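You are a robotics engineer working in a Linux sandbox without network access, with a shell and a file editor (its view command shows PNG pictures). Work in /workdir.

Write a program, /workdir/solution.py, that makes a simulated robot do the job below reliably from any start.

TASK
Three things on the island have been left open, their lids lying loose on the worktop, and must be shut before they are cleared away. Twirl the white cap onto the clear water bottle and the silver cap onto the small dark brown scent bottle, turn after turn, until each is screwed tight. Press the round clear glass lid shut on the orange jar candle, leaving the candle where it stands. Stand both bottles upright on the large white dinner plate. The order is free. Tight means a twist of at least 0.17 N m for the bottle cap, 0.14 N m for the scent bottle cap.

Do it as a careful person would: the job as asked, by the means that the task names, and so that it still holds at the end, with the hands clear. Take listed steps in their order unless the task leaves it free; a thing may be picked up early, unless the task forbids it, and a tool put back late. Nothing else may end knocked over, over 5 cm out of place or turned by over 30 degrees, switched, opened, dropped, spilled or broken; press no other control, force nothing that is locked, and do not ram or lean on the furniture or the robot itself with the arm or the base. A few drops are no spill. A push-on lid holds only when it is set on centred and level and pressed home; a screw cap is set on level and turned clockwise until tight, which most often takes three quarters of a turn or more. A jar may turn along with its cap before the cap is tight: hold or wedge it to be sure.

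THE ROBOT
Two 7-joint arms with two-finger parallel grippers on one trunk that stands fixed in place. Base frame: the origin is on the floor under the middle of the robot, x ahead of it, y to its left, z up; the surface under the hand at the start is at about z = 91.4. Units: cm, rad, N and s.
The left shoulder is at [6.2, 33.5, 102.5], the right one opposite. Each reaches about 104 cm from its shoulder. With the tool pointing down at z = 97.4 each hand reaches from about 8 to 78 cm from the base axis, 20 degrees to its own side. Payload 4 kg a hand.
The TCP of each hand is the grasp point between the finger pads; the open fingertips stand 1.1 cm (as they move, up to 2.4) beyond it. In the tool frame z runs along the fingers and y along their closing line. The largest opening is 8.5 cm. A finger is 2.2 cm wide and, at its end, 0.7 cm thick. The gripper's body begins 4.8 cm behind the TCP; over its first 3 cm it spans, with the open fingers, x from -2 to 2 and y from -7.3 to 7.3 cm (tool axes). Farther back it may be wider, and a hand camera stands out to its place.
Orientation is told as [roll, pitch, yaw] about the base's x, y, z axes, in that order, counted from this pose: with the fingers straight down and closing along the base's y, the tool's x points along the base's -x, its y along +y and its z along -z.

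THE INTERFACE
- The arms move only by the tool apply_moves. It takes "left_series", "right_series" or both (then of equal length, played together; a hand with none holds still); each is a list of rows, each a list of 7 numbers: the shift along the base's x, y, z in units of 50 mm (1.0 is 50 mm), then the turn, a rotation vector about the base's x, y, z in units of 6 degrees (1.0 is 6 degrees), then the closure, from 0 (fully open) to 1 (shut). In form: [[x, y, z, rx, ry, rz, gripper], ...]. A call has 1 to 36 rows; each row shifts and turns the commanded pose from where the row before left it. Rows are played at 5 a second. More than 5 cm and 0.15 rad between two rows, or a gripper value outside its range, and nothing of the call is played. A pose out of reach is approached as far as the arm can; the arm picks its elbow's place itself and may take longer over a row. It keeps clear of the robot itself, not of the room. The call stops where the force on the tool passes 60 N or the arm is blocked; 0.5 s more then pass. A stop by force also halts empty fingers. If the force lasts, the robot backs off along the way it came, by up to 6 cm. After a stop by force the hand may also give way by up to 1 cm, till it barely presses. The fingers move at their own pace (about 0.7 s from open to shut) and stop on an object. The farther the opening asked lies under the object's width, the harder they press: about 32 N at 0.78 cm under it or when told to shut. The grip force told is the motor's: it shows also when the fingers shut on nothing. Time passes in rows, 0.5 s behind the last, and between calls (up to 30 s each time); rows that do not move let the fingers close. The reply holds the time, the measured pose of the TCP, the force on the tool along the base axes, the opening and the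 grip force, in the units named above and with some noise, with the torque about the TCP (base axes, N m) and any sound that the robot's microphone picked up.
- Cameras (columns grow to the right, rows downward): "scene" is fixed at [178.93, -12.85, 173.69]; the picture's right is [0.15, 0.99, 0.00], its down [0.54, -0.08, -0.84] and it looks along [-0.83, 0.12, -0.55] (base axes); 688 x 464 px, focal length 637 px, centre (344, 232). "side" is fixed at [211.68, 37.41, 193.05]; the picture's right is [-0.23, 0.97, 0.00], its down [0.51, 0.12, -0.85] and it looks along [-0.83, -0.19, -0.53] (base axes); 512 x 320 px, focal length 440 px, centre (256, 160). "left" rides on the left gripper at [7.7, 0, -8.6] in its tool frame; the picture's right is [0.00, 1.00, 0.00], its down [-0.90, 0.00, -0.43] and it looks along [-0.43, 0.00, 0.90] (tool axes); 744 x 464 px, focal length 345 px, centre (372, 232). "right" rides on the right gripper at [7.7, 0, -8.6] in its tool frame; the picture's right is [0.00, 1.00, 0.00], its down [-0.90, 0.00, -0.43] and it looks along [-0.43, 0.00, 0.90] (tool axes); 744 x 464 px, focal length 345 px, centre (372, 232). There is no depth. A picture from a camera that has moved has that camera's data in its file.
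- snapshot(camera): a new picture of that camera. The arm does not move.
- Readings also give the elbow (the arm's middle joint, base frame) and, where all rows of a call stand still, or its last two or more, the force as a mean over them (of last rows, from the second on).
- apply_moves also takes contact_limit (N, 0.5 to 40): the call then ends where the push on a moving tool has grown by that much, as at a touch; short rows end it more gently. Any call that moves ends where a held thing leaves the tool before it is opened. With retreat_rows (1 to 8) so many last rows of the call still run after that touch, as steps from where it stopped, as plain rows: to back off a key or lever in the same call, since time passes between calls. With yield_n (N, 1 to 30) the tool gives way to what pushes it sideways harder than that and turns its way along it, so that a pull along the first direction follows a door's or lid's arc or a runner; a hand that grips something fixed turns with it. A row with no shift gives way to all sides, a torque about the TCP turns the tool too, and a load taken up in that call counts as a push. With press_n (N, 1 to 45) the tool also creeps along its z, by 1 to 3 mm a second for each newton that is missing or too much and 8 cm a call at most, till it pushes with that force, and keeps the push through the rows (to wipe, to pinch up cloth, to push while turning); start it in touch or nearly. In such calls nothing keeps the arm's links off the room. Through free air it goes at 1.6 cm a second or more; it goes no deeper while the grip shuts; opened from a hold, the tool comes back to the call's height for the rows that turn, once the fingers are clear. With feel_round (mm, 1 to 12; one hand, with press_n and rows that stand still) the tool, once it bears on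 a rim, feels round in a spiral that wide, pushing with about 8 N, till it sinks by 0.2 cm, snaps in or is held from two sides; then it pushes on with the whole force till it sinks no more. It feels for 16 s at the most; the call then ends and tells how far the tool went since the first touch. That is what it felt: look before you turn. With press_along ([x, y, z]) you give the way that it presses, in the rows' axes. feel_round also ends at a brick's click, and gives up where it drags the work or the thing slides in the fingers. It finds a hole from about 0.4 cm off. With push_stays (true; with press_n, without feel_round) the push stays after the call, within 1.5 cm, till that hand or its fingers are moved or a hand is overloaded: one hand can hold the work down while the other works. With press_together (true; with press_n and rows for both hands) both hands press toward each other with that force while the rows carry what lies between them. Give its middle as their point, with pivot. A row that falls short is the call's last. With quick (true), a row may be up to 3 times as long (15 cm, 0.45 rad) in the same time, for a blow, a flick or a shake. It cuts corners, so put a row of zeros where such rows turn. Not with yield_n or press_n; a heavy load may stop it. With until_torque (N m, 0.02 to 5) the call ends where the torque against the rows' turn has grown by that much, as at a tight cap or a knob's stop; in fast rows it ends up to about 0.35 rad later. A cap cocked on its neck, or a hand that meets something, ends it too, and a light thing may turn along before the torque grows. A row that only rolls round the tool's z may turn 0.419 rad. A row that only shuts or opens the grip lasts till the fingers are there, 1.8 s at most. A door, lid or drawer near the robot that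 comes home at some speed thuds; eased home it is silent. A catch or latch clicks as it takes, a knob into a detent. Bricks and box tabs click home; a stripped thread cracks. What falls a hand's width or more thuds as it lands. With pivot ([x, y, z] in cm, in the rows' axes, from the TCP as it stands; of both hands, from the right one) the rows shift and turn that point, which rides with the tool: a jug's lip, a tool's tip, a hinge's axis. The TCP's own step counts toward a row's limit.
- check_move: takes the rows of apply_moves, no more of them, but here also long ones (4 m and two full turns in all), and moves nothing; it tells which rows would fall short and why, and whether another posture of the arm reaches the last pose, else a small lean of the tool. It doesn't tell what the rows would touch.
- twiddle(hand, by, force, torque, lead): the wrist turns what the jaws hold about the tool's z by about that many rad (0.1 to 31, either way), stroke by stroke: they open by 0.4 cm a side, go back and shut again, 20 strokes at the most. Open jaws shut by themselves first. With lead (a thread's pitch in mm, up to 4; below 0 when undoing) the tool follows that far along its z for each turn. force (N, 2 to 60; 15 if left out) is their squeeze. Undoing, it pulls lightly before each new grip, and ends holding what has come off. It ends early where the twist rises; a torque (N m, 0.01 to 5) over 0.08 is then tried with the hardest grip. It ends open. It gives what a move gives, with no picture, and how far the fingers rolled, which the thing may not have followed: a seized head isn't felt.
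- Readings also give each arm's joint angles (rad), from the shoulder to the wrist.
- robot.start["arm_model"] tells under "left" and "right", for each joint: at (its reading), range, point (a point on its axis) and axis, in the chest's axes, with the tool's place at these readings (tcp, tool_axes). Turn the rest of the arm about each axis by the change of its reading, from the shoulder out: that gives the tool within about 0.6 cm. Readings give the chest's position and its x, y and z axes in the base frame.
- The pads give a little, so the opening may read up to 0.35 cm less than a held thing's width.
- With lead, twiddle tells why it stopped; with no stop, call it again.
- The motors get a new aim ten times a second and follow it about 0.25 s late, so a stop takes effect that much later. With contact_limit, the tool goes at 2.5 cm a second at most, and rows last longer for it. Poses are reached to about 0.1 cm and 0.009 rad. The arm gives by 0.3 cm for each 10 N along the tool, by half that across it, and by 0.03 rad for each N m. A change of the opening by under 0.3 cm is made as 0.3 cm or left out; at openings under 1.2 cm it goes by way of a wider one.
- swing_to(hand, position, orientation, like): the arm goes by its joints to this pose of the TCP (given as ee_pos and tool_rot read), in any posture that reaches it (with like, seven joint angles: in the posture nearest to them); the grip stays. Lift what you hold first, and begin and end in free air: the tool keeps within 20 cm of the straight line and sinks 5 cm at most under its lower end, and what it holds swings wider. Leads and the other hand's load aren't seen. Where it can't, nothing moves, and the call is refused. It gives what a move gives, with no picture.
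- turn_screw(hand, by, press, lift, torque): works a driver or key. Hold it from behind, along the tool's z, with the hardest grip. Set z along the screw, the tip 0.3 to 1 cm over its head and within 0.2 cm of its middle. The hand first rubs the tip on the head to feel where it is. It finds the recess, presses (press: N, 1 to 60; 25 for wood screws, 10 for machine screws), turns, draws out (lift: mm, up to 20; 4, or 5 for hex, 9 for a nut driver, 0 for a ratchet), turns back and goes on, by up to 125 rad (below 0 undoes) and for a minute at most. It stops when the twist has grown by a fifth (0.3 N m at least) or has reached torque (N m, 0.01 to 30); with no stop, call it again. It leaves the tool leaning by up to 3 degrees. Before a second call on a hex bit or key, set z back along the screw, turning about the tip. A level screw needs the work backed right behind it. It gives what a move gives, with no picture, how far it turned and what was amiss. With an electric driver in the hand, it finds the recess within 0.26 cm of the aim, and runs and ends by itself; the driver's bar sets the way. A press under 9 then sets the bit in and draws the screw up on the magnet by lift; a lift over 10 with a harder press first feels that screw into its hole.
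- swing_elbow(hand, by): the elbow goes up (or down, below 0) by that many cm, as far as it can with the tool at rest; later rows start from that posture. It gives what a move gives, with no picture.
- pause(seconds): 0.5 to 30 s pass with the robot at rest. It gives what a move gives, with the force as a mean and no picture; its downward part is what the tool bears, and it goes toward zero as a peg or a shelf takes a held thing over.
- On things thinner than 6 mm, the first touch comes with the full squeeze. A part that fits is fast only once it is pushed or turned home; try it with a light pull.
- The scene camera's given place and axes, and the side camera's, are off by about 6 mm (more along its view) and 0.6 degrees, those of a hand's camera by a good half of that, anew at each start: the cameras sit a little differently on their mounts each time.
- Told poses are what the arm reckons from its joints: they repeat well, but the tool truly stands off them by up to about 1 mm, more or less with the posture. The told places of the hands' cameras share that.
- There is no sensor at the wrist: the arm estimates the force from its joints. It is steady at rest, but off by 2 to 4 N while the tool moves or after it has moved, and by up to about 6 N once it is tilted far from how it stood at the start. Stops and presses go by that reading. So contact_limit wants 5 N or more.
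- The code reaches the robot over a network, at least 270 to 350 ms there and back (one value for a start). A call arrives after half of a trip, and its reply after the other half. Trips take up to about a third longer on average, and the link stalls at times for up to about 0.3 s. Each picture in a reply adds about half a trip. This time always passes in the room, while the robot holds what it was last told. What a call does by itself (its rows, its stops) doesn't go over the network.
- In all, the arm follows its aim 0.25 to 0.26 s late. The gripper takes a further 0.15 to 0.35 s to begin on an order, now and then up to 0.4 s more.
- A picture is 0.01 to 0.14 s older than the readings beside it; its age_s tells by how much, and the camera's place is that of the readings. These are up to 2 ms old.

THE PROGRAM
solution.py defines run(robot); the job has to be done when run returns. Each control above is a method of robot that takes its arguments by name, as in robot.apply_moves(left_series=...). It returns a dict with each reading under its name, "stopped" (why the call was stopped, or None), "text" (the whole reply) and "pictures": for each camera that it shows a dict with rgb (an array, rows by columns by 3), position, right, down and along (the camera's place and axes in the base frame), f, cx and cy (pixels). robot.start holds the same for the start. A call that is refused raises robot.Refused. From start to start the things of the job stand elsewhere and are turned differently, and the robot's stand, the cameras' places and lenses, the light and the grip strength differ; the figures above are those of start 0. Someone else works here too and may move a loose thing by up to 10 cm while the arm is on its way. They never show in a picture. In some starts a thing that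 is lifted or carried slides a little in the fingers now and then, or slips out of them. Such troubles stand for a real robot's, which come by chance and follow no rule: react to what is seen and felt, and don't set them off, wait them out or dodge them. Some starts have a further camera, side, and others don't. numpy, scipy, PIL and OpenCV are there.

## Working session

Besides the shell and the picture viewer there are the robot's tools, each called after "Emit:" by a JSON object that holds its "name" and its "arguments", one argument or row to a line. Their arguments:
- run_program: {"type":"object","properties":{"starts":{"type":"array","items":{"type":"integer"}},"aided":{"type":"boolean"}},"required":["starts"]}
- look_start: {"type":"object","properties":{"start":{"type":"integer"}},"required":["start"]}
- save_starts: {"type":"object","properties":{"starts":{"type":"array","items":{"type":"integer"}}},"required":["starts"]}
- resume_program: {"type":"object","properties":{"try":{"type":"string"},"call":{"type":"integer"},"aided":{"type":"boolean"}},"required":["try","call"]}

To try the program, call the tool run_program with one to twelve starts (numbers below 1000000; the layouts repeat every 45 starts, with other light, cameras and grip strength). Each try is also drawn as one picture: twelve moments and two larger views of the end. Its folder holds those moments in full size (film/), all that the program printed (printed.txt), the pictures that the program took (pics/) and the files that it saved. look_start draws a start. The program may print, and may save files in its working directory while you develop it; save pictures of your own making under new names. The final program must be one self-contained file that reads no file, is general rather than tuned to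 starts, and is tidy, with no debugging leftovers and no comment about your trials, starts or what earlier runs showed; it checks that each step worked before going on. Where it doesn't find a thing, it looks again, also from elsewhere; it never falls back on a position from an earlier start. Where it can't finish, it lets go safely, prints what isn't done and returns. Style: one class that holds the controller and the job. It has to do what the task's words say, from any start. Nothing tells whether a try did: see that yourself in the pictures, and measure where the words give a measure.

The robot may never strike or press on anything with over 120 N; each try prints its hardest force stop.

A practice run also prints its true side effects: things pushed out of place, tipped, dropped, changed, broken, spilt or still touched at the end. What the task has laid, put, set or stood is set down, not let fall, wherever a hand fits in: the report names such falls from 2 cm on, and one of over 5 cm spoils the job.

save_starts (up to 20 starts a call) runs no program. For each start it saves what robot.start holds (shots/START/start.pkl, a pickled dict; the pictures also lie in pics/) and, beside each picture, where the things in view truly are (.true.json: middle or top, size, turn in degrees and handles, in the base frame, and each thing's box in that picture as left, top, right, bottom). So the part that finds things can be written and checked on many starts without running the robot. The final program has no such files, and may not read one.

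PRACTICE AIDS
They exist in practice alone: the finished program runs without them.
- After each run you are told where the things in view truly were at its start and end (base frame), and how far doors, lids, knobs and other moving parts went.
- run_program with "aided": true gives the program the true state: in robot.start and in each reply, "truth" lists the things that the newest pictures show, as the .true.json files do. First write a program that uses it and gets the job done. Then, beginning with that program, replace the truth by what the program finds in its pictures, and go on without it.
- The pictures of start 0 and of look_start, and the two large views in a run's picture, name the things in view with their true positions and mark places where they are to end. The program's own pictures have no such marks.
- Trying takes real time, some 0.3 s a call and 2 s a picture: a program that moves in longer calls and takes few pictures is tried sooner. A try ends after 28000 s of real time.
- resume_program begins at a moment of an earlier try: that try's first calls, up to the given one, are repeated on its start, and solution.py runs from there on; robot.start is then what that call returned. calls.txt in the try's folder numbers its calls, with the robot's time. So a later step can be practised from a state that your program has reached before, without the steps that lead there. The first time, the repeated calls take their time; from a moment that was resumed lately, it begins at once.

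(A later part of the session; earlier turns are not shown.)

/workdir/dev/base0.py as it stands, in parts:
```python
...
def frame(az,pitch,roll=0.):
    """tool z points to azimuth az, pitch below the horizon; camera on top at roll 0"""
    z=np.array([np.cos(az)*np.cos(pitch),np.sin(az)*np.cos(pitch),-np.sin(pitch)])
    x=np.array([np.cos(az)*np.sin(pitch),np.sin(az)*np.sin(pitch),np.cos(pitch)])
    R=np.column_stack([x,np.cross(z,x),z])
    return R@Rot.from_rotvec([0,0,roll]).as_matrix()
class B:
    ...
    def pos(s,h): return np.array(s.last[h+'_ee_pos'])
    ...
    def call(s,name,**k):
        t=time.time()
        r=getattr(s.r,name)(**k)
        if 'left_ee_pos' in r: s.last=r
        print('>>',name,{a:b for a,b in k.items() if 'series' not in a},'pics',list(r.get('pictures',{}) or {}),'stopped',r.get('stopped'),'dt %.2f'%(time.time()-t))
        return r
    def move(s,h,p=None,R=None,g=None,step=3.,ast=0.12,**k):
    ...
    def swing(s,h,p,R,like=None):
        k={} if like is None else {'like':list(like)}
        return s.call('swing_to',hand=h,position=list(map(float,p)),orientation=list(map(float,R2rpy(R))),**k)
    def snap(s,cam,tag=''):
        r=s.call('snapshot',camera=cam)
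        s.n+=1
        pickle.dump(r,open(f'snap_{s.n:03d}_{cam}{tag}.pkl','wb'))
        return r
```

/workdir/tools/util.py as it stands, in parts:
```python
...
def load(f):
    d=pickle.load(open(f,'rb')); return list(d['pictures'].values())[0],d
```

View /workdir/view/a.png

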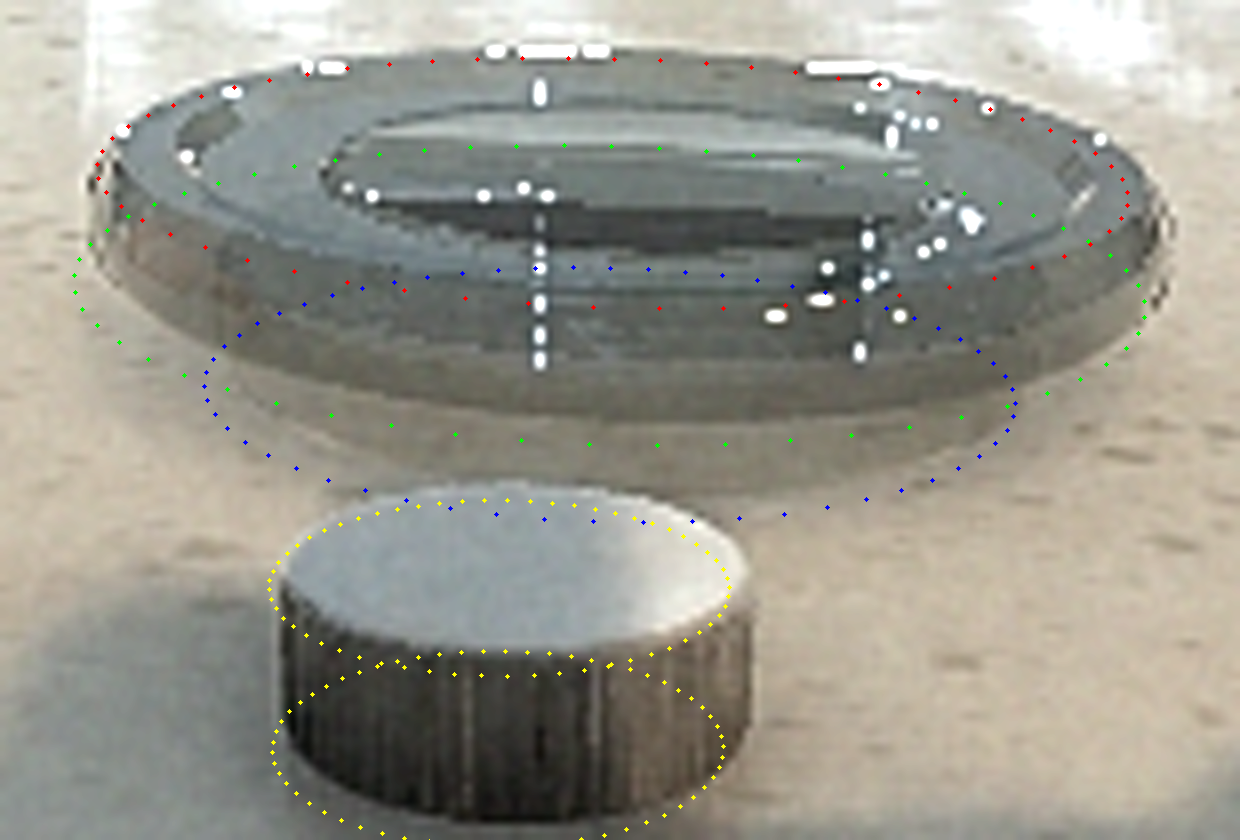

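```bash
cd /workdir; cat >> dev/base0.py <<'E'
    def info(s,h):
        l=s.last; print('   ',h,l[h+'_ee_pos'],l[h+'_tool_rot'],'F',l[h+'_ft_force'],'T',l[h+'_ft_torque'],'w',l[h+'_opening'],'gf',l[h+'_finger_force'],'q',l[h+'_joint angles'], [x for x in l['text'].split('\n') if not x.startswith(('left','right','chest','clock'))])
    def true(s,name,r=None):
        for t in (r or s.last)['truth']:
            if t['name']==name: return t
def tipz(w):
    u=w/2-0.57
    return 1.1+np.sqrt(5.749**2-u*u)-4.4
E
cat > dev/e2.py <<'E'
def run(robot):
    b=B(robot); h='right'
    for g in (0.25,0.5,0.75,0.9,1.0):
        b.move(h,g=g); b.info(h)
    b.snap('right')
    b.move(h,g=0.62); b.info(h)
    rad=np.radians
    R=frame(0,rad(33),np.pi/2)
    b.swing(h,[55,-30,110],R); b.info(h)
    r=b.snap('right'); t=b.true('candle lid',r); print(t)
    c=np.array(t['centre']); c[2]=91.4
    def goq(r,z,pitch,**k):
        w=b.last[h+'_opening']
        R=frame(0,rad(pitch),np.pi/2)
        q=np.array([0,w/2,tipz(w)])
        res=b.move(h,c+[-r,0,z]-R@q,R,**k)
        print('Q',b.pos(h)+b.R(h)@q-c); b.info(h)
    goq(6.5,2.5,33)
    b.swing('left',[58,-10,112],frame(rad(-65),rad(35),np.pi*0.97))
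    b.move('left',[63,-17,101],frame(rad(-80),rad(42),np.pi*0.97))
    goq(6.5,0.2,33,contact_limit=6,step=0.2)
    b.move(h,b.pos(h)+[0,0,0.15]); b.info(h)
    z=(b.pos(h)+b.R(h)@np.array([0,b.last[h+'_opening']/2,tipz(b.last[h+'_opening'])]))[2]-91.4
    b.snap('left');b.snap('right')
    goq(3.7,z,33,step=0.4,contact_limit=10)
    r=b.snap('left');print(b.true('candle lid',r));b.snap('right')
    goq(2.7,2.4,18,step=0.3,ast=0.04)
    r=b.snap('left');print(b.true('candle lid',r));b.snap('right')
    b.move(h,g=1.0); b.info(h)
    r=b.snap('left');print(b.true('candle lid',r));b.snap('right')
    b.move(h,b.pos(h)+[0,0,4],frame(0,0,np.pi/2),step=0.5,ast=0.04); b.info(h)
    r=b.snap('left');print(b.true('candle lid',r));b.snap('right')
    b.call('pause',seconds=5); b.info(h)
    r=b.snap('left');print(b.true('candle lid',r))
E
cat dev/base0.py dev/e2.py > solution.py
```

```text
(no output)
```

Emit:
{"name": "run_program", "arguments": {
  "starts": [14],
  "aided": true
}}

```text
start 14: the program ran to its end; ended at 61 s after 30 calls; force stops 0; side effects: candle lid is still touched; picture: runs/005_start14/film.png
truly, at the start (base frame, cm): room scent bottle middle [43.6, 1.6, 97.6], turned 153.0 degrees; jar candle middle [95.2, -16.7, 97.1], turned -47.0 degrees; dinner plate middle [85.1, 9.4, 92.6], turned 21.0 degrees; water bottle middle [48.2, -15.5, 100.5], turned 106.0 degrees; scent bottle cap middle [44.3, 10.0, 92.2], turned -90.0 degrees; bottle cap middle [44.3, -30.0, 92.0], turned -90.0 degrees
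truly, at the end (base frame, cm): room scent bottle middle [43.6, 1.6, 97.6], turned 153.0 degrees; jar candle middle [95.2, -16.7, 97.1], turned -47.0 degrees; dinner plate middle [85.1, 9.4, 92.6], turned 21.0 degrees; water bottle middle [48.2, -15.5, 100.5], turned 106.0 degrees; candle lid middle [82.6, -30.3, 98.3], turned -91.0 degrees; bottle cap middle [44.3, -30.0, 92.0], turned -90.0 degrees; paper towel middle [103.8, -45.6, 107.1], its own corners [[110.0, -45.9, 93.9], [96.5, -43.7, 93.3], [105.5, -54.1, 116.3], [109.8, -45.8, 121.4]], 20% lying open; scent bottle cap middle [44.3, 10.0, 92.2], turned -90.0 degrees; paper towel roll middle [107.9, -49.6, 107.6], turned -90.0 degrees; paper towel holder middle [108.8, -49.8, 109.0], turned -90.0 degrees
: 'left'} pics ['left'] stopped None dt 1.40
{'name': 'candle lid', 'centre': [80.0, -30.0, 92.5], 'size': [10.1, 10.1, 2.2], 'yaw': -90.0, 'tilt': 0, 'foot_top_z': [91.4, 93.5]}
>> snapshot {'camera': 'right'} pics ['right'] stopped None dt 1.42
>> apply_moves {} pics [] stopped None dt 4.22
Q [-2.76351123  0.02818546  2.18609643]
    right [75.48, -29.98, 95.82] [-1.258, 0.002, 1.578] F [-1.8, 2.6, 0.5] T [-0.22, 0.29, -0.15] w 3.2 gf 0.4 q [-2.375, -1.147, -1.887, 1.991, -2.74, 1.021, 0.335] []
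>> snapshot {'camera': 'left'} pics ['left'] stopped None dt 1.81
{'name': 'candle lid', 'centre': [81.9, -30.0, 93.0], 'size': [10.1, 10.1, 2.2], 'yaw': -90.0, 'tilt': 8, 'foot_top_z': [91.2, 94.8]}
>> snapshot {'camera': 'right'} pics ['right'] stopped None dt 1.72
>> apply_moves {} pics [] stopped None dt 2.53
    right [75.49, -30.0, 95.82] [-1.258, 0.002, 1.578] F [-1.6, 2.7, 0.9] T [-0.23, 0.33, -0.2] w 1.01 gf 30.7 q [-2.377, -1.145, -1.887, 1.991, -2.738, 1.019, 0.335] []
>> snapshot {'camera': 'left'} pics ['left'] stopped None dt 1.38
{'name': 'candle lid', 'centre': [82.2, -30.0, 93.4], 'size': [10.1, 10.1, 2.2], 'yaw': -90.0, 'tilt': 15, 'foot_top_z': [91.0, 95.7]}
>> snapshot {'camera': 'right'} pics ['right'] stopped None dt 1.85
>> apply_moves {} pics [] stopped stopped in row 8 (right hand): the arm was blocked (forearm on something outside); the commanded pose is now the measured one dt 5.65
    right [75.47, -30.18, 99.14] [-1.489, -0.016, 1.567] F [1.0, 3.1, 0.2] T [-0.12, 0.66, -0.22] w 1.01 gf 31.1 q [-2.3, -1.648, -1.48, 2.04, -3.035, 1.204, -0.173] ['the right forearm leant on something, up to 32 N', 'stops so far: 1', 'stopped in row 8 (right hand): the arm was blocked (forearm on something outside); the commanded pose is now the measured one']
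>> snapshot {'camera': 'left'} pics ['left'] stopped None dt 1.94
{'name': 'candle lid', 'centre': [82.6, -30.3, 98.3], 'size': [10.1, 10.1, 2.2], 'yaw': -91.0, 'tilt': 2, 'foot_top_z': [97.0, 99.7]}
>> snapshot {'camera': 'right'} pics ['right'] stopped None dt 1.69
>> pause {'seconds': 5} pics [] stopped None dt 8.53
    right [75.47, -30.23, 99.18] [-1.49, -0.017, 1.566] F [1.1, 3.2, -0.1] T [-0.12, 0.59, -0.24] w 1.01 gf 30.9 q [-2.3, -1.646, -1.482, 2.04, -3.037, 1.204, -0.171] ['stops so far: 1']
>> snapshot {'camera': 'left'} pics ['left'] stopped None dt 1.84
{'name': 'candle lid', 'centre': [82.6, -30.3, 98.3], 'size': [10.1, 10.1, 2.2], 'yaw': -91.0, 'tilt': 2, 'foot_top_z': [97.0, 99.7]}
```

```bash
cd /workdir; grep -v "^>> snap" runs/005_start14/printed.txt | head -32 | cut -c1-260; cat > tools/grid.py <<'E'
import sys,cv2,numpy as np,glob
# usage: grid.py cols scale files...
n=int(sys.argv[1]); sc=float(sys.argv[2]); ims=[]
for f in sys.argv[3:]:
    im=cv2.imread(f); im=cv2.resize(im,(int(744*sc),int(464*sc)),interpolation=cv2.INTER_AREA)
    cv2.putText(im,f.split('/')[-1],(4,14),0,0.45,(0,255,255),1); ims.append(im)
while len(ims)%n: ims.append(ims[0]*0)
cv2.imwrite('view/a.png',np.vstack([np.hstack(ims[i:i+n]) for i in range(0,len(ims),n)]))
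E
python3 tools/grid.py 2 0.85 $(ls runs/005_start14/pics/*.png | tail -n +7 | head -8)
```

```text
>> apply_moves {} pics [] stopped None dt 1.82
    right [32.21, -19.46, 120.8] [0.0, 0.0, -0.002] F [0.4, 0.1, 0.3] T [-0.01, 0.05, 0.02] w 6.44 gf 0.1 q [0.895, -0.04, 0.4, 1.377, 0.016, 1.803, 2.649] []
>> apply_moves {} pics [] stopped None dt 1.62
    right [32.21, -19.46, 120.8] [0.0, 0.0, -0.002] F [0.4, 0.1, 0.4] T [-0.03, 0.07, 0.0] w 4.25 gf 0.2 q [0.895, -0.04, 0.4, 1.377, 0.016, 1.803, 2.649] []
>> apply_moves {} pics [] stopped None dt 1.38
    right [32.22, -19.46, 120.8] [0.0, 0.0, -0.002] F [0.4, 0.1, 0.4] T [-0.01, 0.06, 0.01] w 2.12 gf 0.1 q [0.895, -0.04, 0.4, 1.377, 0.016, 1.803, 2.649] []
>> apply_moves {} pics [] stopped None dt 1.99
    right [32.22, -19.46, 120.8] [0.0, 0.0, -0.002] F [0.5, 0.1, 0.3] T [-0.03, 0.07, 0.0] w 0.86 gf 0.0 q [0.895, -0.04, 0.4, 1.377, 0.016, 1.803, 2.649] []
>> apply_moves {} pics [] stopped None dt 2.26
    right [32.21, -19.45, 120.8] [0.0, 0.0, -0.002] F [0.5, 0.1, 0.4] T [-0.03, 0.06, 0.01] w 0.0 gf 25.0 q [0.895, -0.04, 0.4, 1.375, 0.016, 1.803, 2.649] []
>> apply_moves {} pics [] stopped None dt 1.88
    right [32.22, -19.46, 120.8] [0.0, 0.0, -0.002] F [0.4, 0.0, 0.3] T [-0.03, 0.06, 0.0] w 3.2 gf 0.1 q [0.895, -0.04, 0.4, 1.377, 0.016, 1.803, 2.649] []
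>> swing_to {'hand': 'right', 'position': [55.0, -30.0, 110.0], 'orientation': [-0.9948376736367679, 4.440892098500626e-16, 1.5707963267948968]} pics [] stopped None dt 10.80
    right [55.0, -29.95, 110.03] [-1.0, 0.002, 1.576] F [1.4, 1.5, 3.7] T [-0.27, 0.73, -0.19] w 3.2 gf 0.0 q [-1.473, -0.314, -1.246, 2.211, -1.639, 0.363, -0.054] []
{'name': 'candle lid', 'centre': [80.0, -30.0, 92.5], 'size': [10.1, 10.1, 2.2], 'yaw': -90.0, 'tilt': 0, 'foot_top_z': [91.4, 93.5]}
>> apply_moves {} pics [] stopped None dt 3.22
Q [-6.58562673 -0.09524901  2.39074959]
    right [72.32, -30.09, 96.42] [-0.991, 0.0, 1.566] F [-1.2, 0.7, 0.6] T [-0.06, 0.2, -0.04] w 3.2 gf 0.1 q [-2.377, -0.873, -1.939, 1.932, -2.201, 0.737, 0.141] []
>> swing_to {'hand': 'left', 'position': [58.0, -10.0, 112.0], 'orientation': [-0.13360000985423398, -0.9536213049202567, -0.9711279684003831]} pics [] stopped None dt 14.65
>> apply_moves {} pics [] stopped None dt 3.35
>> apply_moves {'contact_limit': 6} pics [] stopped None dt 3.86
Q [-6.53562673  0.03475099  0.47074959]
    right [72.37, -29.96, 94.5] [-0.991, 0.0, 1.566] F [-2.1, 1.7, 6.2] T [-0.22, 0.46, -0.09] w 3.2 gf 0.0 q [-2.379, -0.929, -1.939, 1.946, -2.267, 0.775, 0.166] []
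>> apply_moves {} pics [] stopped None dt 1.84
    right [72.42, -29.97, 94.51] [-0.991, 0.0, 1.566] F [-0.8, 1.6, 5.1] T [-0.18, 0.47, -0.06] w 3.2 gf 0.1 q [-2.381, -0.929, -1.939, 1.944, -2.264, 0.773, 0.164] []
>> apply_moves {'contact_limit': 10} pics [] stopped stopped in row 3 (right hand): the force on the tool changed by as much as was asked; the commanded pose now lies on the row's line, as far along as the tool got dt 2.18
Q [-5.79562673  0.02475099  0.55074959]
    right [73.11, -29.97, 94.58] [-0.991, 0.0, 1.566] F [0.7, 2.3, 5.3] T [-0.32, 0.54, -0.21] w 3.17 gf 0.0 q [-2.389, -0.935, -1.943, 1.922, -2.255, 0.766, 0.145] ["stopped in row 3 (right hand): the force on the tool changed by as much as was asked; the com
{'name': 'candle lid', 'centre': [80.0, -30.0, 92.5], 'size': [10.1, 10.1, 2.2], 'yaw': -90.0, 'tilt': 0, 'foot_top_z': [91.4, 93.5]}
>> apply_moves {} pics [] stopped None dt 4.22
Q [-2.76351123  0.02818546  2.18609643]
    right [75.48, -29.98, 95.82] [-1.258, 0.002, 1.578] F [-1.8, 2.6, 0.5] T [-0.22, 0.29, -0.15] w 3.2 gf 0.4 q [-2.375, -1.147, -1.887, 1.991, -2.74, 1.021, 0.335] []
```

View /workdir/view/a.png

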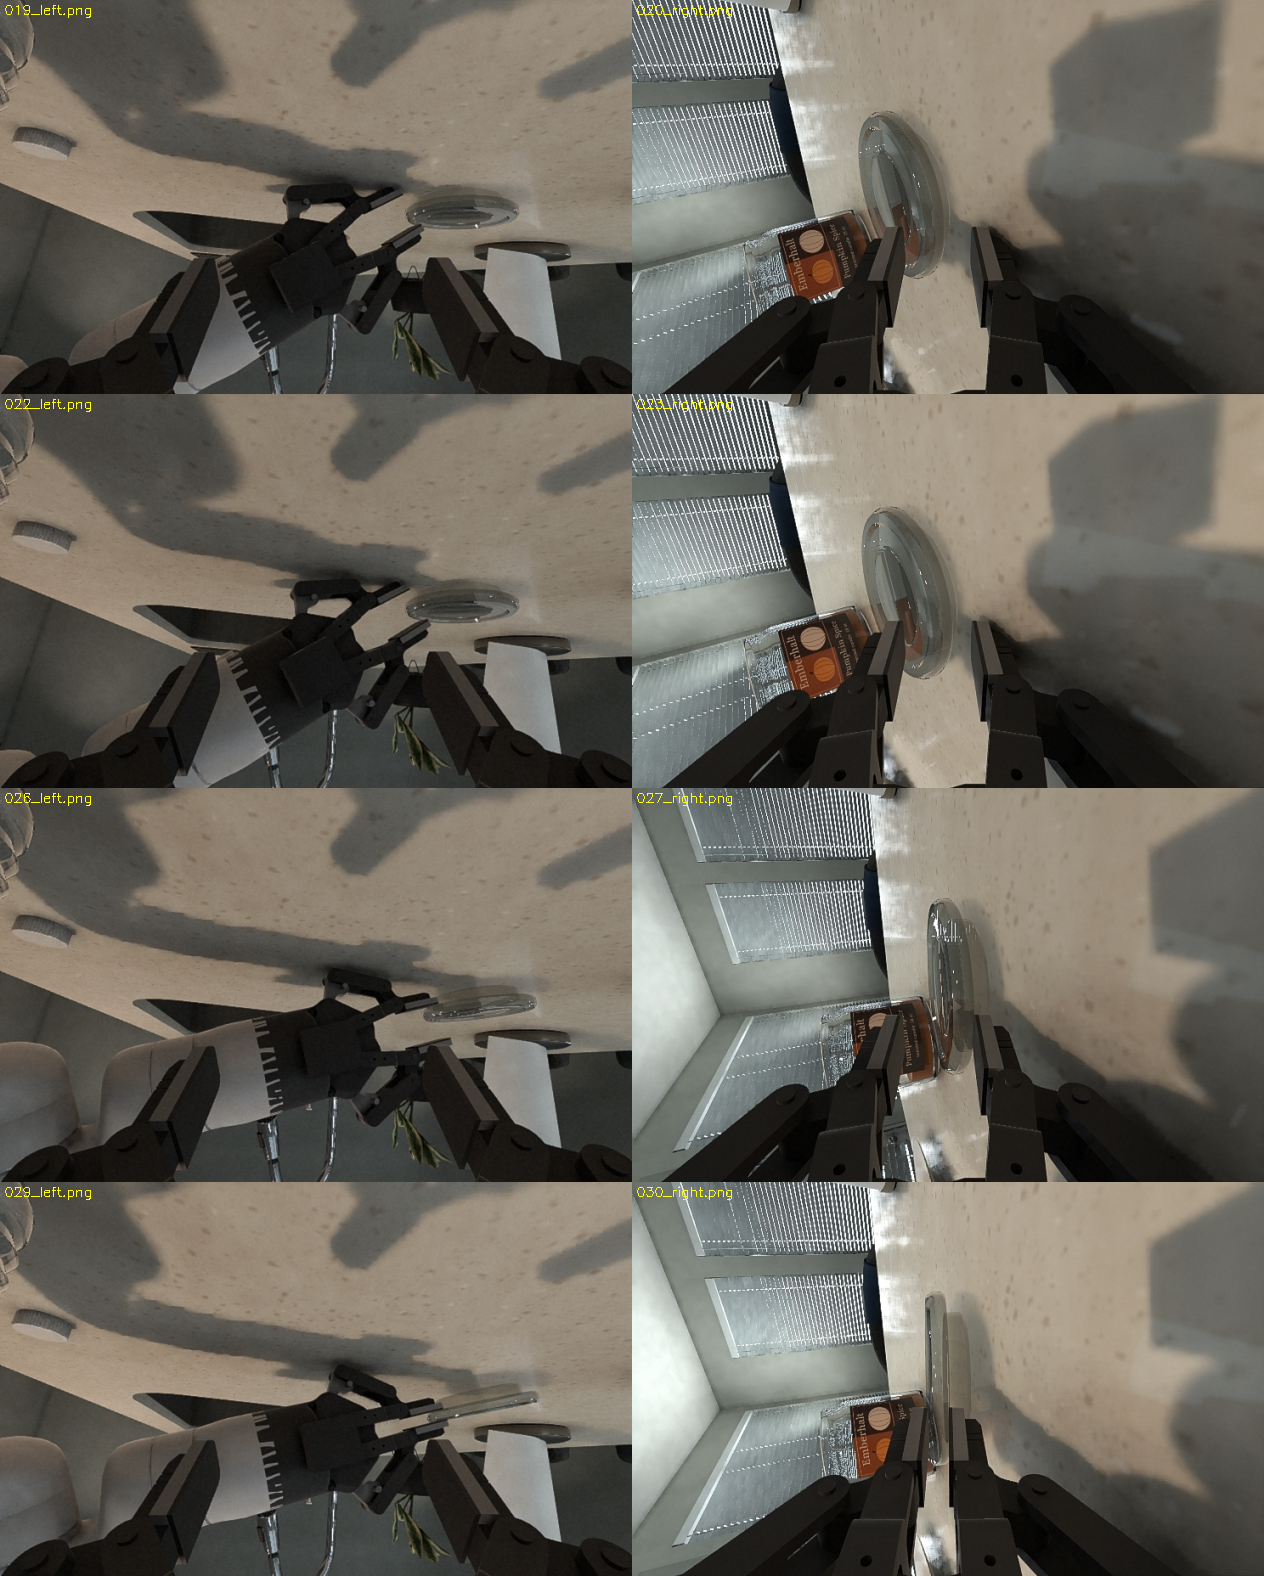

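```bash
cd /workdir; cat > dev/kin0.py <<'E'
def rotm(a,t):
    K=np.array([[0,-a[2],a[1]],[a[2],0,-a[0]],[-a[1],a[0],0]])
    return np.eye(3)+np.sin(t)*K+(1-np.cos(t))*K@K
class Arm:
    def __init__(s,start,h):
        m=start['arm_model'][h]; C=np.array(start['chest axes']).T; c=np.array(start['chest position'])
        s.at=np.array(m['at']); s.lim=np.array(m['range'])
        s.pt=np.array(m['point'])@C.T+c; s.ax=np.array(m['axis'])@C.T; s.ax/=np.linalg.norm(s.ax,axis=1)[:,None]
        s.tcp=C@np.array(m['tcp'])+c; s.T=C@np.array(m['tool_axes']).T
    def fk(s,q):
        R=np.eye(3);t=np.zeros(3);P=np.zeros((7,3));A=np.zeros((7,3))
        for i in range(7):
            P[i]=R@s.pt[i]+t;A[i]=R@s.ax[i]
            R=R@rotm(s.ax[i],q[i]-s.at[i]); t=P[i]-R@s.pt[i]
        return R@s.tcp+t,R@s.T,P,A
    def ik(s,p,R,q,n=60,bias=None):
        q=np.array(q,float)
        for i in range(n):
            p1,R1,P,A=s.fk(q)
            e=np.r_[(p-p1)/50,Rot.from_matrix(R@R1.T).as_rotvec()]
            J=np.vstack([np.cross(A,p1-P).T/50,A.T])
            if np.linalg.norm(e)<1e-4 and bias is None: break
            Ji=J.T@np.linalg.inv(J@J.T+1e-4*np.eye(6))
            dq=Ji@e
            if bias is not None and i<n-10: dq+=0.3*(np.eye(7)-Ji@J)@(bias-q)
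            q=np.clip(q+dq*min(1,0.4/max(1e-9,np.abs(dq).max())),s.lim[:,0],s.lim[:,1])
        return q,np.linalg.norm(e)
E
cat > dev/e3.py <<'E'
def run(robot):
    b=B(robot); rad=np.radians; log=[]
    def path(h,pts):
        for p,R in pts:
            q0=b.last[h+'_joint angles']; p0=b.pos(h); Ra=b.R(h)
            b.move(h,p,R,step=4,ast=0.14); b.info(h); print('      elbow',b.last[h+'_elbow'])
            log.append((h,q0,p0,Ra,b.last[h+'_joint angles'],b.pos(h),b.R(h)))
    h='left'; A=Arm(robot.start,h)
    b.swing('right',[25,-55,125],frame(rad(-40),rad(90),0),like=[-0.8,0,0,1.3,0,1.8,0]); b.info('right')
    p,R=np.array([50,20,125.]),frame(rad(-20),rad(60))
    q,e=A.ik(p,R,[0.3,0.3,0,1.5,0,1.0,0],bias=np.array([0.3,0.3,0,1.5,0,0.5,0])); print(q,e)
    b.swing(h,p,R,like=q); b.info(h)
    print(b.call('check_move',left_series=[[2,0,0,0,0,0,0]]*6)['text'])
    r=b.call('check_move',left_series=[[1,0,0,0,0,0,0]]*2);print(r)
    path(h,[([55,5,122],frame(rad(-35),rad(35))),([50,-10,120],frame(rad(-45),rad(15))),([50,-10,118],frame(rad(-85),rad(15))),([50,-10,118],frame(rad(-10),rad(15))),([75,15,118],frame(rad(-10),rad(15))),([98,15,115],frame(rad(-10),rad(15))),([60,15,120],frame(rad(-10),rad(15))),([45,0,120],frame(rad(-60),rad(15))),([45,0,125],frame(rad(-60),rad(90))),([25,30,125],frame(rad(-20),rad(90))),([25,55,125],frame(rad(40),rad(90)))])
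    h='right'
    path(h,[([45,-30,125],frame(rad(0),rad(90))),([45,0,125],frame(rad(40),rad(90))),([45,0,125],frame(rad(40),rad(90),1.5)),([60,-30,120],frame(rad(0),rad(33),np.pi/2)),([70,-30,118],frame(rad(0),rad(0),np.pi/2)),([95,-10,118],frame(rad(15),rad(0),np.pi/2)),([60,-20,118],frame(rad(30),rad(0),np.pi/2)),([40,-16,118],frame(rad(70),rad(0),np.pi/2))])
    pickle.dump((robot.start,log),open('log.pkl','wb'))
E
cat dev/base0.py dev/kin0.py dev/e3.py > solution.py
```

```text
(no output)
```

Emit:
{"name": "run_program", "arguments": {
  "starts": [14]
}}

```text
start 14: the program ran to its end; ended at 80 s after 23 calls; force stops 0; side effects: none; picture: runs/006_start14/film.png
truly, at the start (base frame, cm): room scent bottle middle [43.6, 1.6, 97.6], turned 153.0 degrees; jar candle middle [95.2, -16.7, 97.1], turned -47.0 degrees; dinner plate middle [85.1, 9.4, 92.6], turned 21.0 degrees; water bottle middle [48.2, -15.5, 100.5], turned 106.0 degrees; scent bottle cap middle [44.3, 10.0, 92.2], turned -90.0 degrees; bottle cap middle [44.3, -30.0, 92.0], turned -90.0 degrees
truly, at the end (base frame, cm): room scent bottle middle [43.6, 1.6, 97.6], turned 153.0 degrees; jar candle middle [95.2, -16.7, 97.1], turned -47.0 degrees; dinner plate middle [85.1, 9.4, 92.6], turned 21.0 degrees; water bottle middle [48.2, -15.5, 100.5], turned 106.0 degrees; bottle cap middle [44.3, -30.0, 92.0], turned -90.0 degrees; scent bottle cap middle [44.3, 10.0, 92.2], turned -90.0 degrees
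8.51]
>> apply_moves {} pics [] stopped None dt 6.45
    left [25.1, 29.97, 125.09] [-0.003, 0.0, 2.789] F [0.3, -2.1, -1.5] T [0.3, 0.1, -0.14] w 8.53 gf 0.1 q [2.128, 0.368, 2.615, 1.403, 2.937, -2.049, -2.367] []
      elbow [-0.7, 19.0, 141.62]
>> apply_moves {} pics [] stopped None dt 3.51
    left [25.07, 55.05, 124.98] [0.005, 0.0, -2.444] F [1.6, -1.4, -1.5] T [0.22, 0.25, -0.18] w 8.53 gf 0.1 q [1.012, 0.08, 2.066, 1.23, 3.06, -1.95, -2.813] []
      elbow [9.3, 30.39, 144.42]
>> apply_moves {} pics [] stopped None dt 3.81
    right [44.93, -30.08, 125.05] [0.0, -0.003, -3.14] F [0.8, 0.6, 1.9] T [-0.14, 0.15, -0.05] w 8.53 gf 0.1 q [0.035, 0.253, -0.058, 0.901, 0.016, 1.993, -0.084] []
      elbow [16.5, -33.21, 143.19]
>> apply_moves {} pics [] stopped None dt 4.44
    right [44.99, -11.23, 125.04] [-0.002, 0.01, -2.704] F [0.9, -1.4, 1.7] T [-0.07, 0.13, -0.07] w 8.53 gf 0.0 q [0.557, 0.405, 0.117, 0.675, -0.054, 2.054, -0.038] []
      elbow [20.41, -24.69, 141.12]
>> apply_moves {} pics [] stopped None dt 1.72
    right [44.9, -9.43, 124.99] [-0.007, 0.017, -2.911] F [-0.2, -2.7, 1.1] T [0.16, -0.03, -0.04] w 8.53 gf 0.1 q [0.513, 0.428, -0.066, 0.642, 0.03, 2.054, -0.33] []
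      elbow [21.41, -24.91, 140.79]
>> apply_moves {} pics [] stopped None dt 4.99
    right [60.01, -29.95, 120.07] [-0.993, -0.001, 1.565] F [-1.3, 1.7, 1.2] T [-0.24, 0.42, -0.01] w 8.53 gf 0.0 q [0.073, -0.054, -0.031, 1.866, 0.264, 0.349, -1.883] []
      elbow [3.8, -33.71, 144.5]
>> apply_moves {} pics [] stopped None dt 8.62
    right [69.94, -30.04, 118.09] [-1.571, 0.007, 1.57] F [0.6, 2.8, 2.2] T [-0.01, 0.69, -0.13] w 8.53 gf 0.1 q [-2.613, -0.38, -2.487, 2.121, 0.113, -0.88, -1.866] []
      elbow [18.9, -23.51, 141.4]
>> apply_moves {} pics [] stopped None dt 3.90
    right [95.08, -10.04, 117.91] [-1.572, -0.004, 1.833] F [-0.7, 1.4, 0.6] T [-0.25, 0.27, -0.04] w 8.53 gf 0.1 q [-2.677, -0.92, -2.553, 1.086, 0.377, -0.454, -2.381] []
      elbow [35.38, -16.4, 127.71]
>> apply_moves {} pics [] stopped None dt 5.87
    right [60.04, -19.96, 117.96] [-1.573, 0.0, 2.093] F [1.5, 1.3, 1.5] T [-0.34, 0.47, 0.35] w 8.53 gf 0.0 q [-2.632, -0.3, -2.314, 2.286, 0.836, -1.281, -2.194] []
      elbow [16.5, -25.32, 142.51]
>> apply_moves {} pics [] stopped None dt 4.41
    right [39.98, -15.94, 118.11] [-1.571, 0.0, 2.796] F [1.8, -1.0, 2.6] T [-0.48, 0.06, 0.6] w 8.53 gf 0.1 q [-2.883, -0.318, -2.149, 2.306, 1.719, -1.997, -2.149] []
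      elbow [18.8, -28.09, 142.3]
```

```bash
cd /workdir; grep -v "^>> apply" runs/006_start14/printed.txt | head -34 | sed -e 's/F \[.*gf//' | cut -c1-420
```

```text
>> swing_to {'hand': 'right', 'position': [25.0, -55.0, 125.0], 'orientation': [0.0, 0.0, 2.4434609527920617], 'like': [-0.8, 0, 0, 1.3, 0, 1.8, 0]} pics [] stopped None dt 10.79
    right [25.02, -54.98, 124.97] [0.002, 0.006, 2.44]  0.1 q [-0.471, -0.021, 0.38, 1.22, 0.009, 1.936, 0.152] []
[ 0.27417076 -0.00370382  0.02303984  1.34185777 -0.050946    1.28221274
  0.09936118] 1.5487473479122887e-15
>> swing_to {'hand': 'left', 'position': [50.0, 20.0, 125.0], 'orientation': [0.0, 0.5235987755982991, 2.792526803190927], 'like': [np.float64(0.27417076449335137), np.float64(-0.0037038207899581293), np.float64(0.02303984201089601), np.float64(1.3418577669470944), np.float64(-0.05094599727712127), np.float64(1.2822127398418053), np.float64(0.09936117752391771)]} pics [] stopped None dt 9.28
    left [49.96, 20.03, 124.95] [0.002, 0.523, 2.794]  0.0 q [0.421, -0.009, 0.168, 1.349, -0.051, 1.281, 0.098] []
>> check_move {} pics [] stopped None dt 1.72
left hand would fall short: row 3, 4, 5, 6 (row 3: joint 4 at its end (1 is at the shoulder); short by 5.1 cm and 0.0 rad; no clear posture reaches the last pose from here)
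>> check_move {} pics [] stopped None dt 0.52
{'stopped': None, 'text': 'every row is in reach', 'every row is in reach': '', 'pictures': {}}
    left [55.04, 5.01, 122.1] [-0.009, 0.956, 2.527]  0.0 q [0.508, 0.005, 0.063, 1.714, -0.279, 0.489, 0.346] []
      elbow [6.48, 33.31, 144.61]
    left [49.95, -10.01, 119.95] [0.004, 1.309, 2.355]  0.0 q [0.056, 0.183, -0.805, 1.983, -0.318, -0.302, 0.415] []
      elbow [13.28, 33.32, 143.92]
    left [49.99, -10.05, 118.07] [0.012, 1.313, 1.67]  0.0 q [-0.449, 1.044, -1.669, 1.667, 0.389, 0.37, 0.668] []
      elbow [37.89, 49.68, 124.21]
    left [50.02, -9.88, 117.91] [-0.017, 1.309, 2.951]  0.0 q [0.929, 0.358, -0.365, 1.778, -1.461, -1.101, 1.098] []
      elbow [15.2, 21.71, 142.01]
    left [75.05, 14.75, 118.05] [0.012, 1.307, 2.981]  0.1 q [0.161, 0.365, -0.209, 1.74, -0.635, -0.333, 0.63] []
      elbow [20.82, 31.19, 141.79]
    left [98.04, 15.13, 114.93] [-0.019, 1.311, 2.946]  0.1 q [0.272, 0.899, 0.201, 0.862, -0.742, 0.098, 0.6] []
      elbow [38.01, 24.59, 128.59]
    left [60.03, 15.03, 120.0] [0.007, 1.311, 2.974]  0.0 q [0.229, 0.031, -0.253, 2.096, -0.826, -0.408, 0.707] []
      elbow [7.21, 33.29, 144.5]
    left [45.06, 0.01, 120.08] [0.002, 1.304, 2.101]  0.1 q [0.428, -0.047, 0.134, 2.161, 1.367, -0.733, -1.051] []
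      elbow [4.5, 34.29, 144.51]
    left [44.84, 0.05, 124.46] [0.002, 0.091, 2.098]  0.1 q [0.707, 0.541, 0.086, 0.466, 3.049, -2.051, -2.78] []
      elbow [22.91, 19.31, 138.51]
    left [25.1, 29.97, 125.09] [-0.003, 0.0, 2.789]  0.1 q [2.128, 0.368, 2.615, 1.403, 2.937, -2.049, -2.367] []
      elbow [-0.7, 19.0, 141.62]
    left [25.07, 55.05, 124.98] [0.005, 0.0, -2.444]  0.1 q [1.012, 0.08, 2.066, 1.23, 3.06, -1.95, -2.813] []
      elbow [9.3, 30.39, 144.42]
    right [44.93, -30.08, 125.05] [0.0, -0.003, -3.14]  0.1 q [0.035, 0.253, -0.058, 0.901, 0.016, 1.993, -0.084] []
      elbow [16.5, -33.21, 143.19]
```

```bash
cd /workdir; cat > tools/t1.py <<'E'
import pickle
exec(open('dev/base0.py').read()); exec(open('dev/kin0.py').read())
np.set_printoptions(precision=2,suppress=True,linewidth=200)
start,log=pickle.load(open('runs/006_start14/log.pkl','rb'))
def swivel(A,q):
    p,R,P,_=A.fk(q); s,e,w=P[1],P[3],P[5]
    n=(w-s)/np.linalg.norm(w-s); u=np.array([0,0,1.])-n*n[2]; u/=np.linalg.norm(u); v=np.cross(n,u)
    return np.degrees(np.arctan2((e-s)@v,(e-s)@u))
for h,q0,p0,Ra,q1,p1,Rb in log:
    A=Arm(start,h); q=np.array(q0); w=Rot.from_matrix(Rb@Ra.T).as_rotvec()
    for t in np.linspace(0,1,60)[1:]:
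        q,e=A.ik(p0+t*(p1-p0),Rot.from_rotvec(w*t).as_matrix()@Ra,q,n=4)
    print(h,'real',np.array(q1),'sim',q,'sw0 %.0f real %.0f sim %.0f'%(swivel(A,q0),swivel(A,q1),swivel(A,q)),'fkerr',A.fk(q1)[0]-p1)
E
python3 tools/t1.py
```

```text
left real [ 0.51  0.01  0.06  1.71 -0.28  0.49  0.35] sim [ 0.52  0.    0.07  1.71 -0.28  0.49  0.35] sw0 -0 real 0 sim 0 fkerr [ 0.01 -0.02 -0.04]
left real [ 0.06  0.18 -0.81  1.98 -0.32 -0.3   0.41] sim [ 0.95  0.11  0.22  2.01 -2.94  0.29  2.94] sw0 0 real -10 sim 2 fkerr [-0.06 -0.08  0.06]
left real [-0.45  1.04 -1.67  1.67  0.39  0.37  0.67] sim [-0.44  1.06 -1.69  1.66  0.46  0.38  0.61] sw0 -10 real -74 sim -76 fkerr [ 0.02  0.04 -0.06]
left real [ 0.93  0.36 -0.36  1.78 -1.46 -1.1   1.1 ] sim [ 0.76  0.4  -0.6   1.78 -1.41 -1.19  1.11] sw0 -74 real -9 sim -15 fkerr [-0.08 -0.1  -0.  ]
left real [ 0.16  0.36 -0.21  1.74 -0.64 -0.33  0.63] sim [ 0.15  0.37 -0.23  1.74 -0.65 -0.34  0.65] sw0 -9 real -5 sim -6 fkerr [-0.02 -0.   -0.01]
left real [ 0.27  0.9   0.2   0.86 -0.74  0.1   0.6 ] sim [ 0.27  0.9   0.2   0.86 -0.77  0.1   0.62] sw0 -5 real 8 sim 8 fkerr [-0.    0.08  0.04]
left real [ 0.23  0.03 -0.25  2.1  -0.83 -0.41  0.71] sim [ 0.23  0.03 -0.25  2.1  -0.82 -0.41  0.7 ] sw0 8 real -1 sim -1 fkerr [-0.05 -0.13  0.02]
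left real [ 0.43 -0.05  0.13  2.16  1.37 -0.73 -1.05] sim [ 0.42 -0.05  0.13  2.16  1.37 -0.73 -1.05] sw0 -1 real -0 sim -0 fkerr [-0.02 -0.03 -0.04]
left real [ 0.71  0.54  0.09  0.47  3.05 -2.05 -2.78] sim [ 0.7   0.54  0.07  0.47  3.05 -2.04 -2.78] sw0 -0 real 2 sim 1 fkerr [-0.   -0.01  0.06]
left real [ 2.13  0.37  2.62  1.4   2.94 -2.05 -2.37] sim [ 0.12 -0.23 -0.02  1.38  3.05 -1.98 -2.93] sw0 2 real 40 sim 2 fkerr [ 0.   -0.06  0.03]
left real [ 1.01  0.08  2.07  1.23  3.06 -1.95 -2.81] sim [ 1.64  0.02  2.6   1.22  3.05 -1.94 -2.88] sw0 40 real 11 sim 5 fkerr [0.   0.   0.02]
right real [ 0.04  0.25 -0.06  0.9   0.02  1.99 -0.08] sim [ 0.03  0.25 -0.06  0.9   0.02  1.99 -0.08] sw0 1 real 2 sim 2 fkerr [-0.01 -0.03 -0.03]
right real [ 0.56  0.41  0.12  0.68 -0.05  2.05 -0.04] sim [ 0.42  0.42 -0.21  0.67  0.09  2.04 -0.12] sw0 2 real -3 sim 9 fkerr [ 0.01 -0.02 -0.02]
right real [ 0.51  0.43 -0.07  0.64  0.03  2.05 -0.33] sim [ 0.59  0.42  0.12  0.65 -0.06  2.04 -0.28] sw0 -3 real 4 sim -3 fkerr [ 0.02 -0.02 -0.03]
right real [ 0.07 -0.05 -0.03  1.87  0.26  0.35 -1.88] sim [ 0.08 -0.05 -0.02  1.86  0.27  0.35 -1.89] sw0 4 real -0 sim -0 fkerr [-0.03 -0.04  0.04]
right real [-2.61 -0.38 -2.49  2.12  0.11 -0.88 -1.87] sim [-0.74  1.28 -1.85  2.11  2.74  1.43 -3.05] sw0 -0 real -15 sim 89 fkerr [ 0.   -0.07  0.02]
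right real [-2.68 -0.92 -2.55  1.09  0.38 -0.45 -2.38] sim [-2.77 -0.88 -2.78  1.09  0.3  -0.42 -2.13] sw0 -15 real -28 sim -17 fkerr [-0.03 -0.05 -0.02]
right real [-2.63 -0.3  -2.31  2.29  0.84 -1.28 -2.19] sim [-2.7  -0.28 -2.41  2.29  0.83 -1.26 -2.17] sw0 -28 real -15 sim -13 fkerr [ 0.01 -0.06  0.07]
right real [-2.88 -0.32 -2.15  2.31  1.72 -2.   -2.15] sim [-2.97 -0.29 -2.26  2.31  1.72 -1.94 -2.15] sw0 -15 real -19 sim -16 fkerr [-0.07  0.06  0.01]
```

```bash
cd /workdir; cat >> dev/kin0.py <<'E'
def natural(A,p,R):
    w=np.array(p)-31*R[:,2]; s=A.pt[1]; d=w-s
    az=np.arctan2(d[1],d[0]); sg=np.sign(A.ax[0][2]); L=min(np.linalg.norm(d),73.3)
    el=np.arctan2(d[2],np.hypot(d[0],d[1]))
    q4=np.pi-np.arccos((42.08**2+31.43**2-L*L)/(2*42.08*31.43))
    q2=np.pi/2-el-np.arccos((42.08**2+L*L-31.43**2)/(2*42.08*L))
    best=None
    for q6 in (-0.8,0.8):
      for q7 in (-1.5,0,1.5):
        b=np.array([sg*az,q2,0,q4,0,q6,q7])
        q,e=A.ik(np.array(p,float),R,b,n=30)
        c=e*1000+abs(q[4])+abs(q[2])+abs(q[0]-b[0])
        if best is None or c<best[0]: best=(c,q)
    return best[1]
def nswing(b,h,p,R):
    A=Arm(b.r.start,h); q=natural(A,p,R)
    b.swing(h,p,R,like=[round(float(x),3) for x in q]); b.info(h)
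E
cat > dev/e4.py <<'E'
def run(robot):
    b=B(robot); rad=np.radians
    cap=np.array(b.true('bottle cap')['centre']); bot=np.array(b.true('water bottle')['centre'])
    Rd=frame(rad(0),rad(90))
    nswing(b,'right',[cap[0],cap[1]-5,120],Rd)
    b.move('right',[cap[0],cap[1],100],Rd,g=0.45); b.snap('right')
    b.move('right',[cap[0],cap[1],94.0],Rd); b.snap('right')
    b.move('right',g=1-2.8/8.53); b.info('right'); b.snap('right')
    b.move('right',[cap[0],cap[1],116],Rd); b.info('right');r=b.snap('right'); print(b.true('bottle cap',r))
    az=np.arctan2(bot[1]-33.5,bot[0]-6.2); Rh=frame(az,rad(12)); g=np.array([bot[0],bot[1],98.5])
    pre=g-9*Rh[:,2]
    nswing(b,'left',pre+[0,0,18],Rh)
    b.move('left',pre,Rh); b.info('left'); b.snap('left')
    b.move('left',g,Rh); b.info('left'); b.snap('left')
    b.move('left',g=1-5.9/8.53); b.info('left'); r=b.snap('left'); t=b.true('water bottle',r); print(t)
    bot=np.array(t['centre'])
    b.move('right',[bot[0],bot[1],116],Rd); b.info('right'); b.snap('right'); b.snap('left')
    b.move('right',[bot[0],bot[1],112.5],Rd); b.info('right'); b.snap('right'); b.snap('left')
    b.move('right',[bot[0],bot[1],109.5],Rd,contact_limit=6,step=0.15); b.info('right'); r=b.snap('right'); b.snap('scene');print(b.true('bottle cap',r))
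    for i in range(3):
        r=b.call('twiddle',hand='right',by=12,force=15,torque=0.22,lead=3); b.info('right'); b.info('left')
        r=b.snap('right'); print(b.true('bottle cap',r),b.true('water bottle',r))
    b.snap('scene')
E
cat dev/base0.py dev/kin0.py dev/e4.py > solution.py
```

```text
(no output)
```

Emit:
{"name": "run_program", "arguments": {
  "starts": [42],
  "aided": true
}}

```text
start 42: the program ran to its end; ended at 160 s after 32 calls; force stops 0; side effects: water bottle cap is still touched; picture: runs/007_start42/film.png
truly, at the start (base frame, cm): room scent bottle middle [44.8, 30.8, 97.6], turned 65.0 degrees; jar candle middle [96.6, -3.6, 97.1], turned -1.0 degrees; dinner plate middle [70.4, 32.1, 92.6], turned -91.0 degrees; water bottle middle [40.8, -10.5, 100.5], turned -1.0 degrees; bottle cap middle [48.8, -20.0, 92.0], turned -90.0 degrees; scent bottle cap middle [48.8, 20.0, 92.2], turned -90.0 degrees
truly, at the end (base frame, cm): room scent bottle middle [44.8, 30.8, 97.6], turned 65.0 degrees; jar candle middle [96.6, -3.6, 97.1], turned -1.0 degrees; dinner plate middle [70.4, 32.1, 92.6], turned -91.0 degrees; water bottle middle [40.9, -10.0, 100.7], turned -141.0 degrees; bottle cap middle [41.5, -10.4, 109.7], turned 159.0 degrees; scent bottle cap middle [48.8, 20.0, 92.2], turned -90.0 degrees; candle lid middle [70.0, -20.0, 92.5], turned -90.0 degrees
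 [1.6, 3.9, -2.0] T [-0.54, 0.07, -0.37] w 5.91 gf 0.1 q [-0.227, 0.483, -1.456, 2.531, -0.447, -1.012, 0.679] ['fingers rolled: 12.008', 'strokes: 6']
>> snapshot {'camera': 'right'} pics ['right'] stopped None dt 1.84
{'name': 'bottle cap', 'centre': [41.0, -10.3, 109.8], 'size': [3.2, 3.1, 1.2], 'yaw': -55.0, 'tilt': 20, 'foot_top_z': [108.6, 111.0]} {'name': 'water bottle', 'centre': [40.9, -10.4, 100.5], 'size': [6.7, 6.5, 18.3], 'yaw': -87.0, 'tilt': 0, 'foot_top_z': [91.4, 109.7]}
>> twiddle {'hand': 'right', 'by': 12, 'force': 15, 'torque': 0.22, 'lead': 3} pics [] stopped the grip shut on nothing dt 78.63
    right [40.73, -10.08, 112.8] [-0.012, -0.014, -2.234] F [-0.2, -0.5, -1.4] T [-0.05, 0.06, 0.05] w 0.0 gf 35.1 q [0.368, 0.274, -0.291, 1.286, 0.07, 1.607, 0.258] ['fingers rolled: 9.076', 'strokes: 4', 'stopped: the grip shut on nothing']
    left [36.65, -5.31, 110.0] [0.023, 1.356, 2.264] F [1.6, 4.3, -2.1] T [-0.54, 0.0, -0.32] w 5.91 gf 0.0 q [-0.227, 0.482, -1.456, 2.531, -0.445, -1.012, 0.677] ['fingers rolled: 9.076', 'strokes: 4', 'stopped: the grip shut on nothing']
>> snapshot {'camera': 'right'} pics ['right'] stopped None dt 1.96
{'name': 'bottle cap', 'centre': [41.5, -10.4, 109.7], 'size': [3.2, 3.1, 1.2], 'yaw': 159.0, 'tilt': 4, 'foot_top_z': [109.0, 110.5]} {'name': 'water bottle', 'centre': [40.9, -10.0, 100.7], 'size': [6.7, 6.5, 18.3], 'yaw': -141.0, 'tilt': 5, 'foot_top_z': [91.2, 110.1]}
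>> twiddle {'hand': 'right', 'by': 12, 'force': 15, 'torque': 0.22, 'lead': 3} pics [] stopped the jaws are shut, and hold nothing dt 5.10
    right [40.73, -10.08, 112.8] [-0.012, -0.014, -2.234] F [-0.2, -0.4, -1.5] T [-0.05, 0.07, 0.05] w 0.0 gf 35.9 q [0.368, 0.274, -0.291, 1.286, 0.07, 1.607, 0.258] ['fingers rolled: 0.0', 'strokes: 0', 'stopped: the jaws are shut, and hold nothing']
    left [36.65, -5.31, 110.0] [0.023, 1.356, 2.264] F [1.6, 4.2, -1.9] T [-0.52, 0.02, -0.31] w 5.91 gf 0.2 q [-0.227, 0.482, -1.454, 2.531, -0.445, -1.012, 0.677] ['fingers rolled: 0.0', 'strokes: 0', 'stopped: the jaws are shut, and hold nothing']
>> snapshot {'camera': 'right'} pics ['right'] stopped None dt 1.60
{'name': 'bottle cap', 'centre': [41.5, -10.4, 109.7], 'size': [3.2, 3.1, 1.2], 'yaw': 159.0, 'tilt': 4, 'foot_top_z': [109.0, 110.5]} {'name': 'water bottle', 'centre': [40.9, -10.0, 100.7], 'size': [6.7, 6.5, 18.3], 'yaw': -141.0, 'tilt': 5, 'foot_top_z': [91.2, 110.1]}
>> snapshot {'camera': 'scene'} pics ['scene'] stopped None dt 1.86
```

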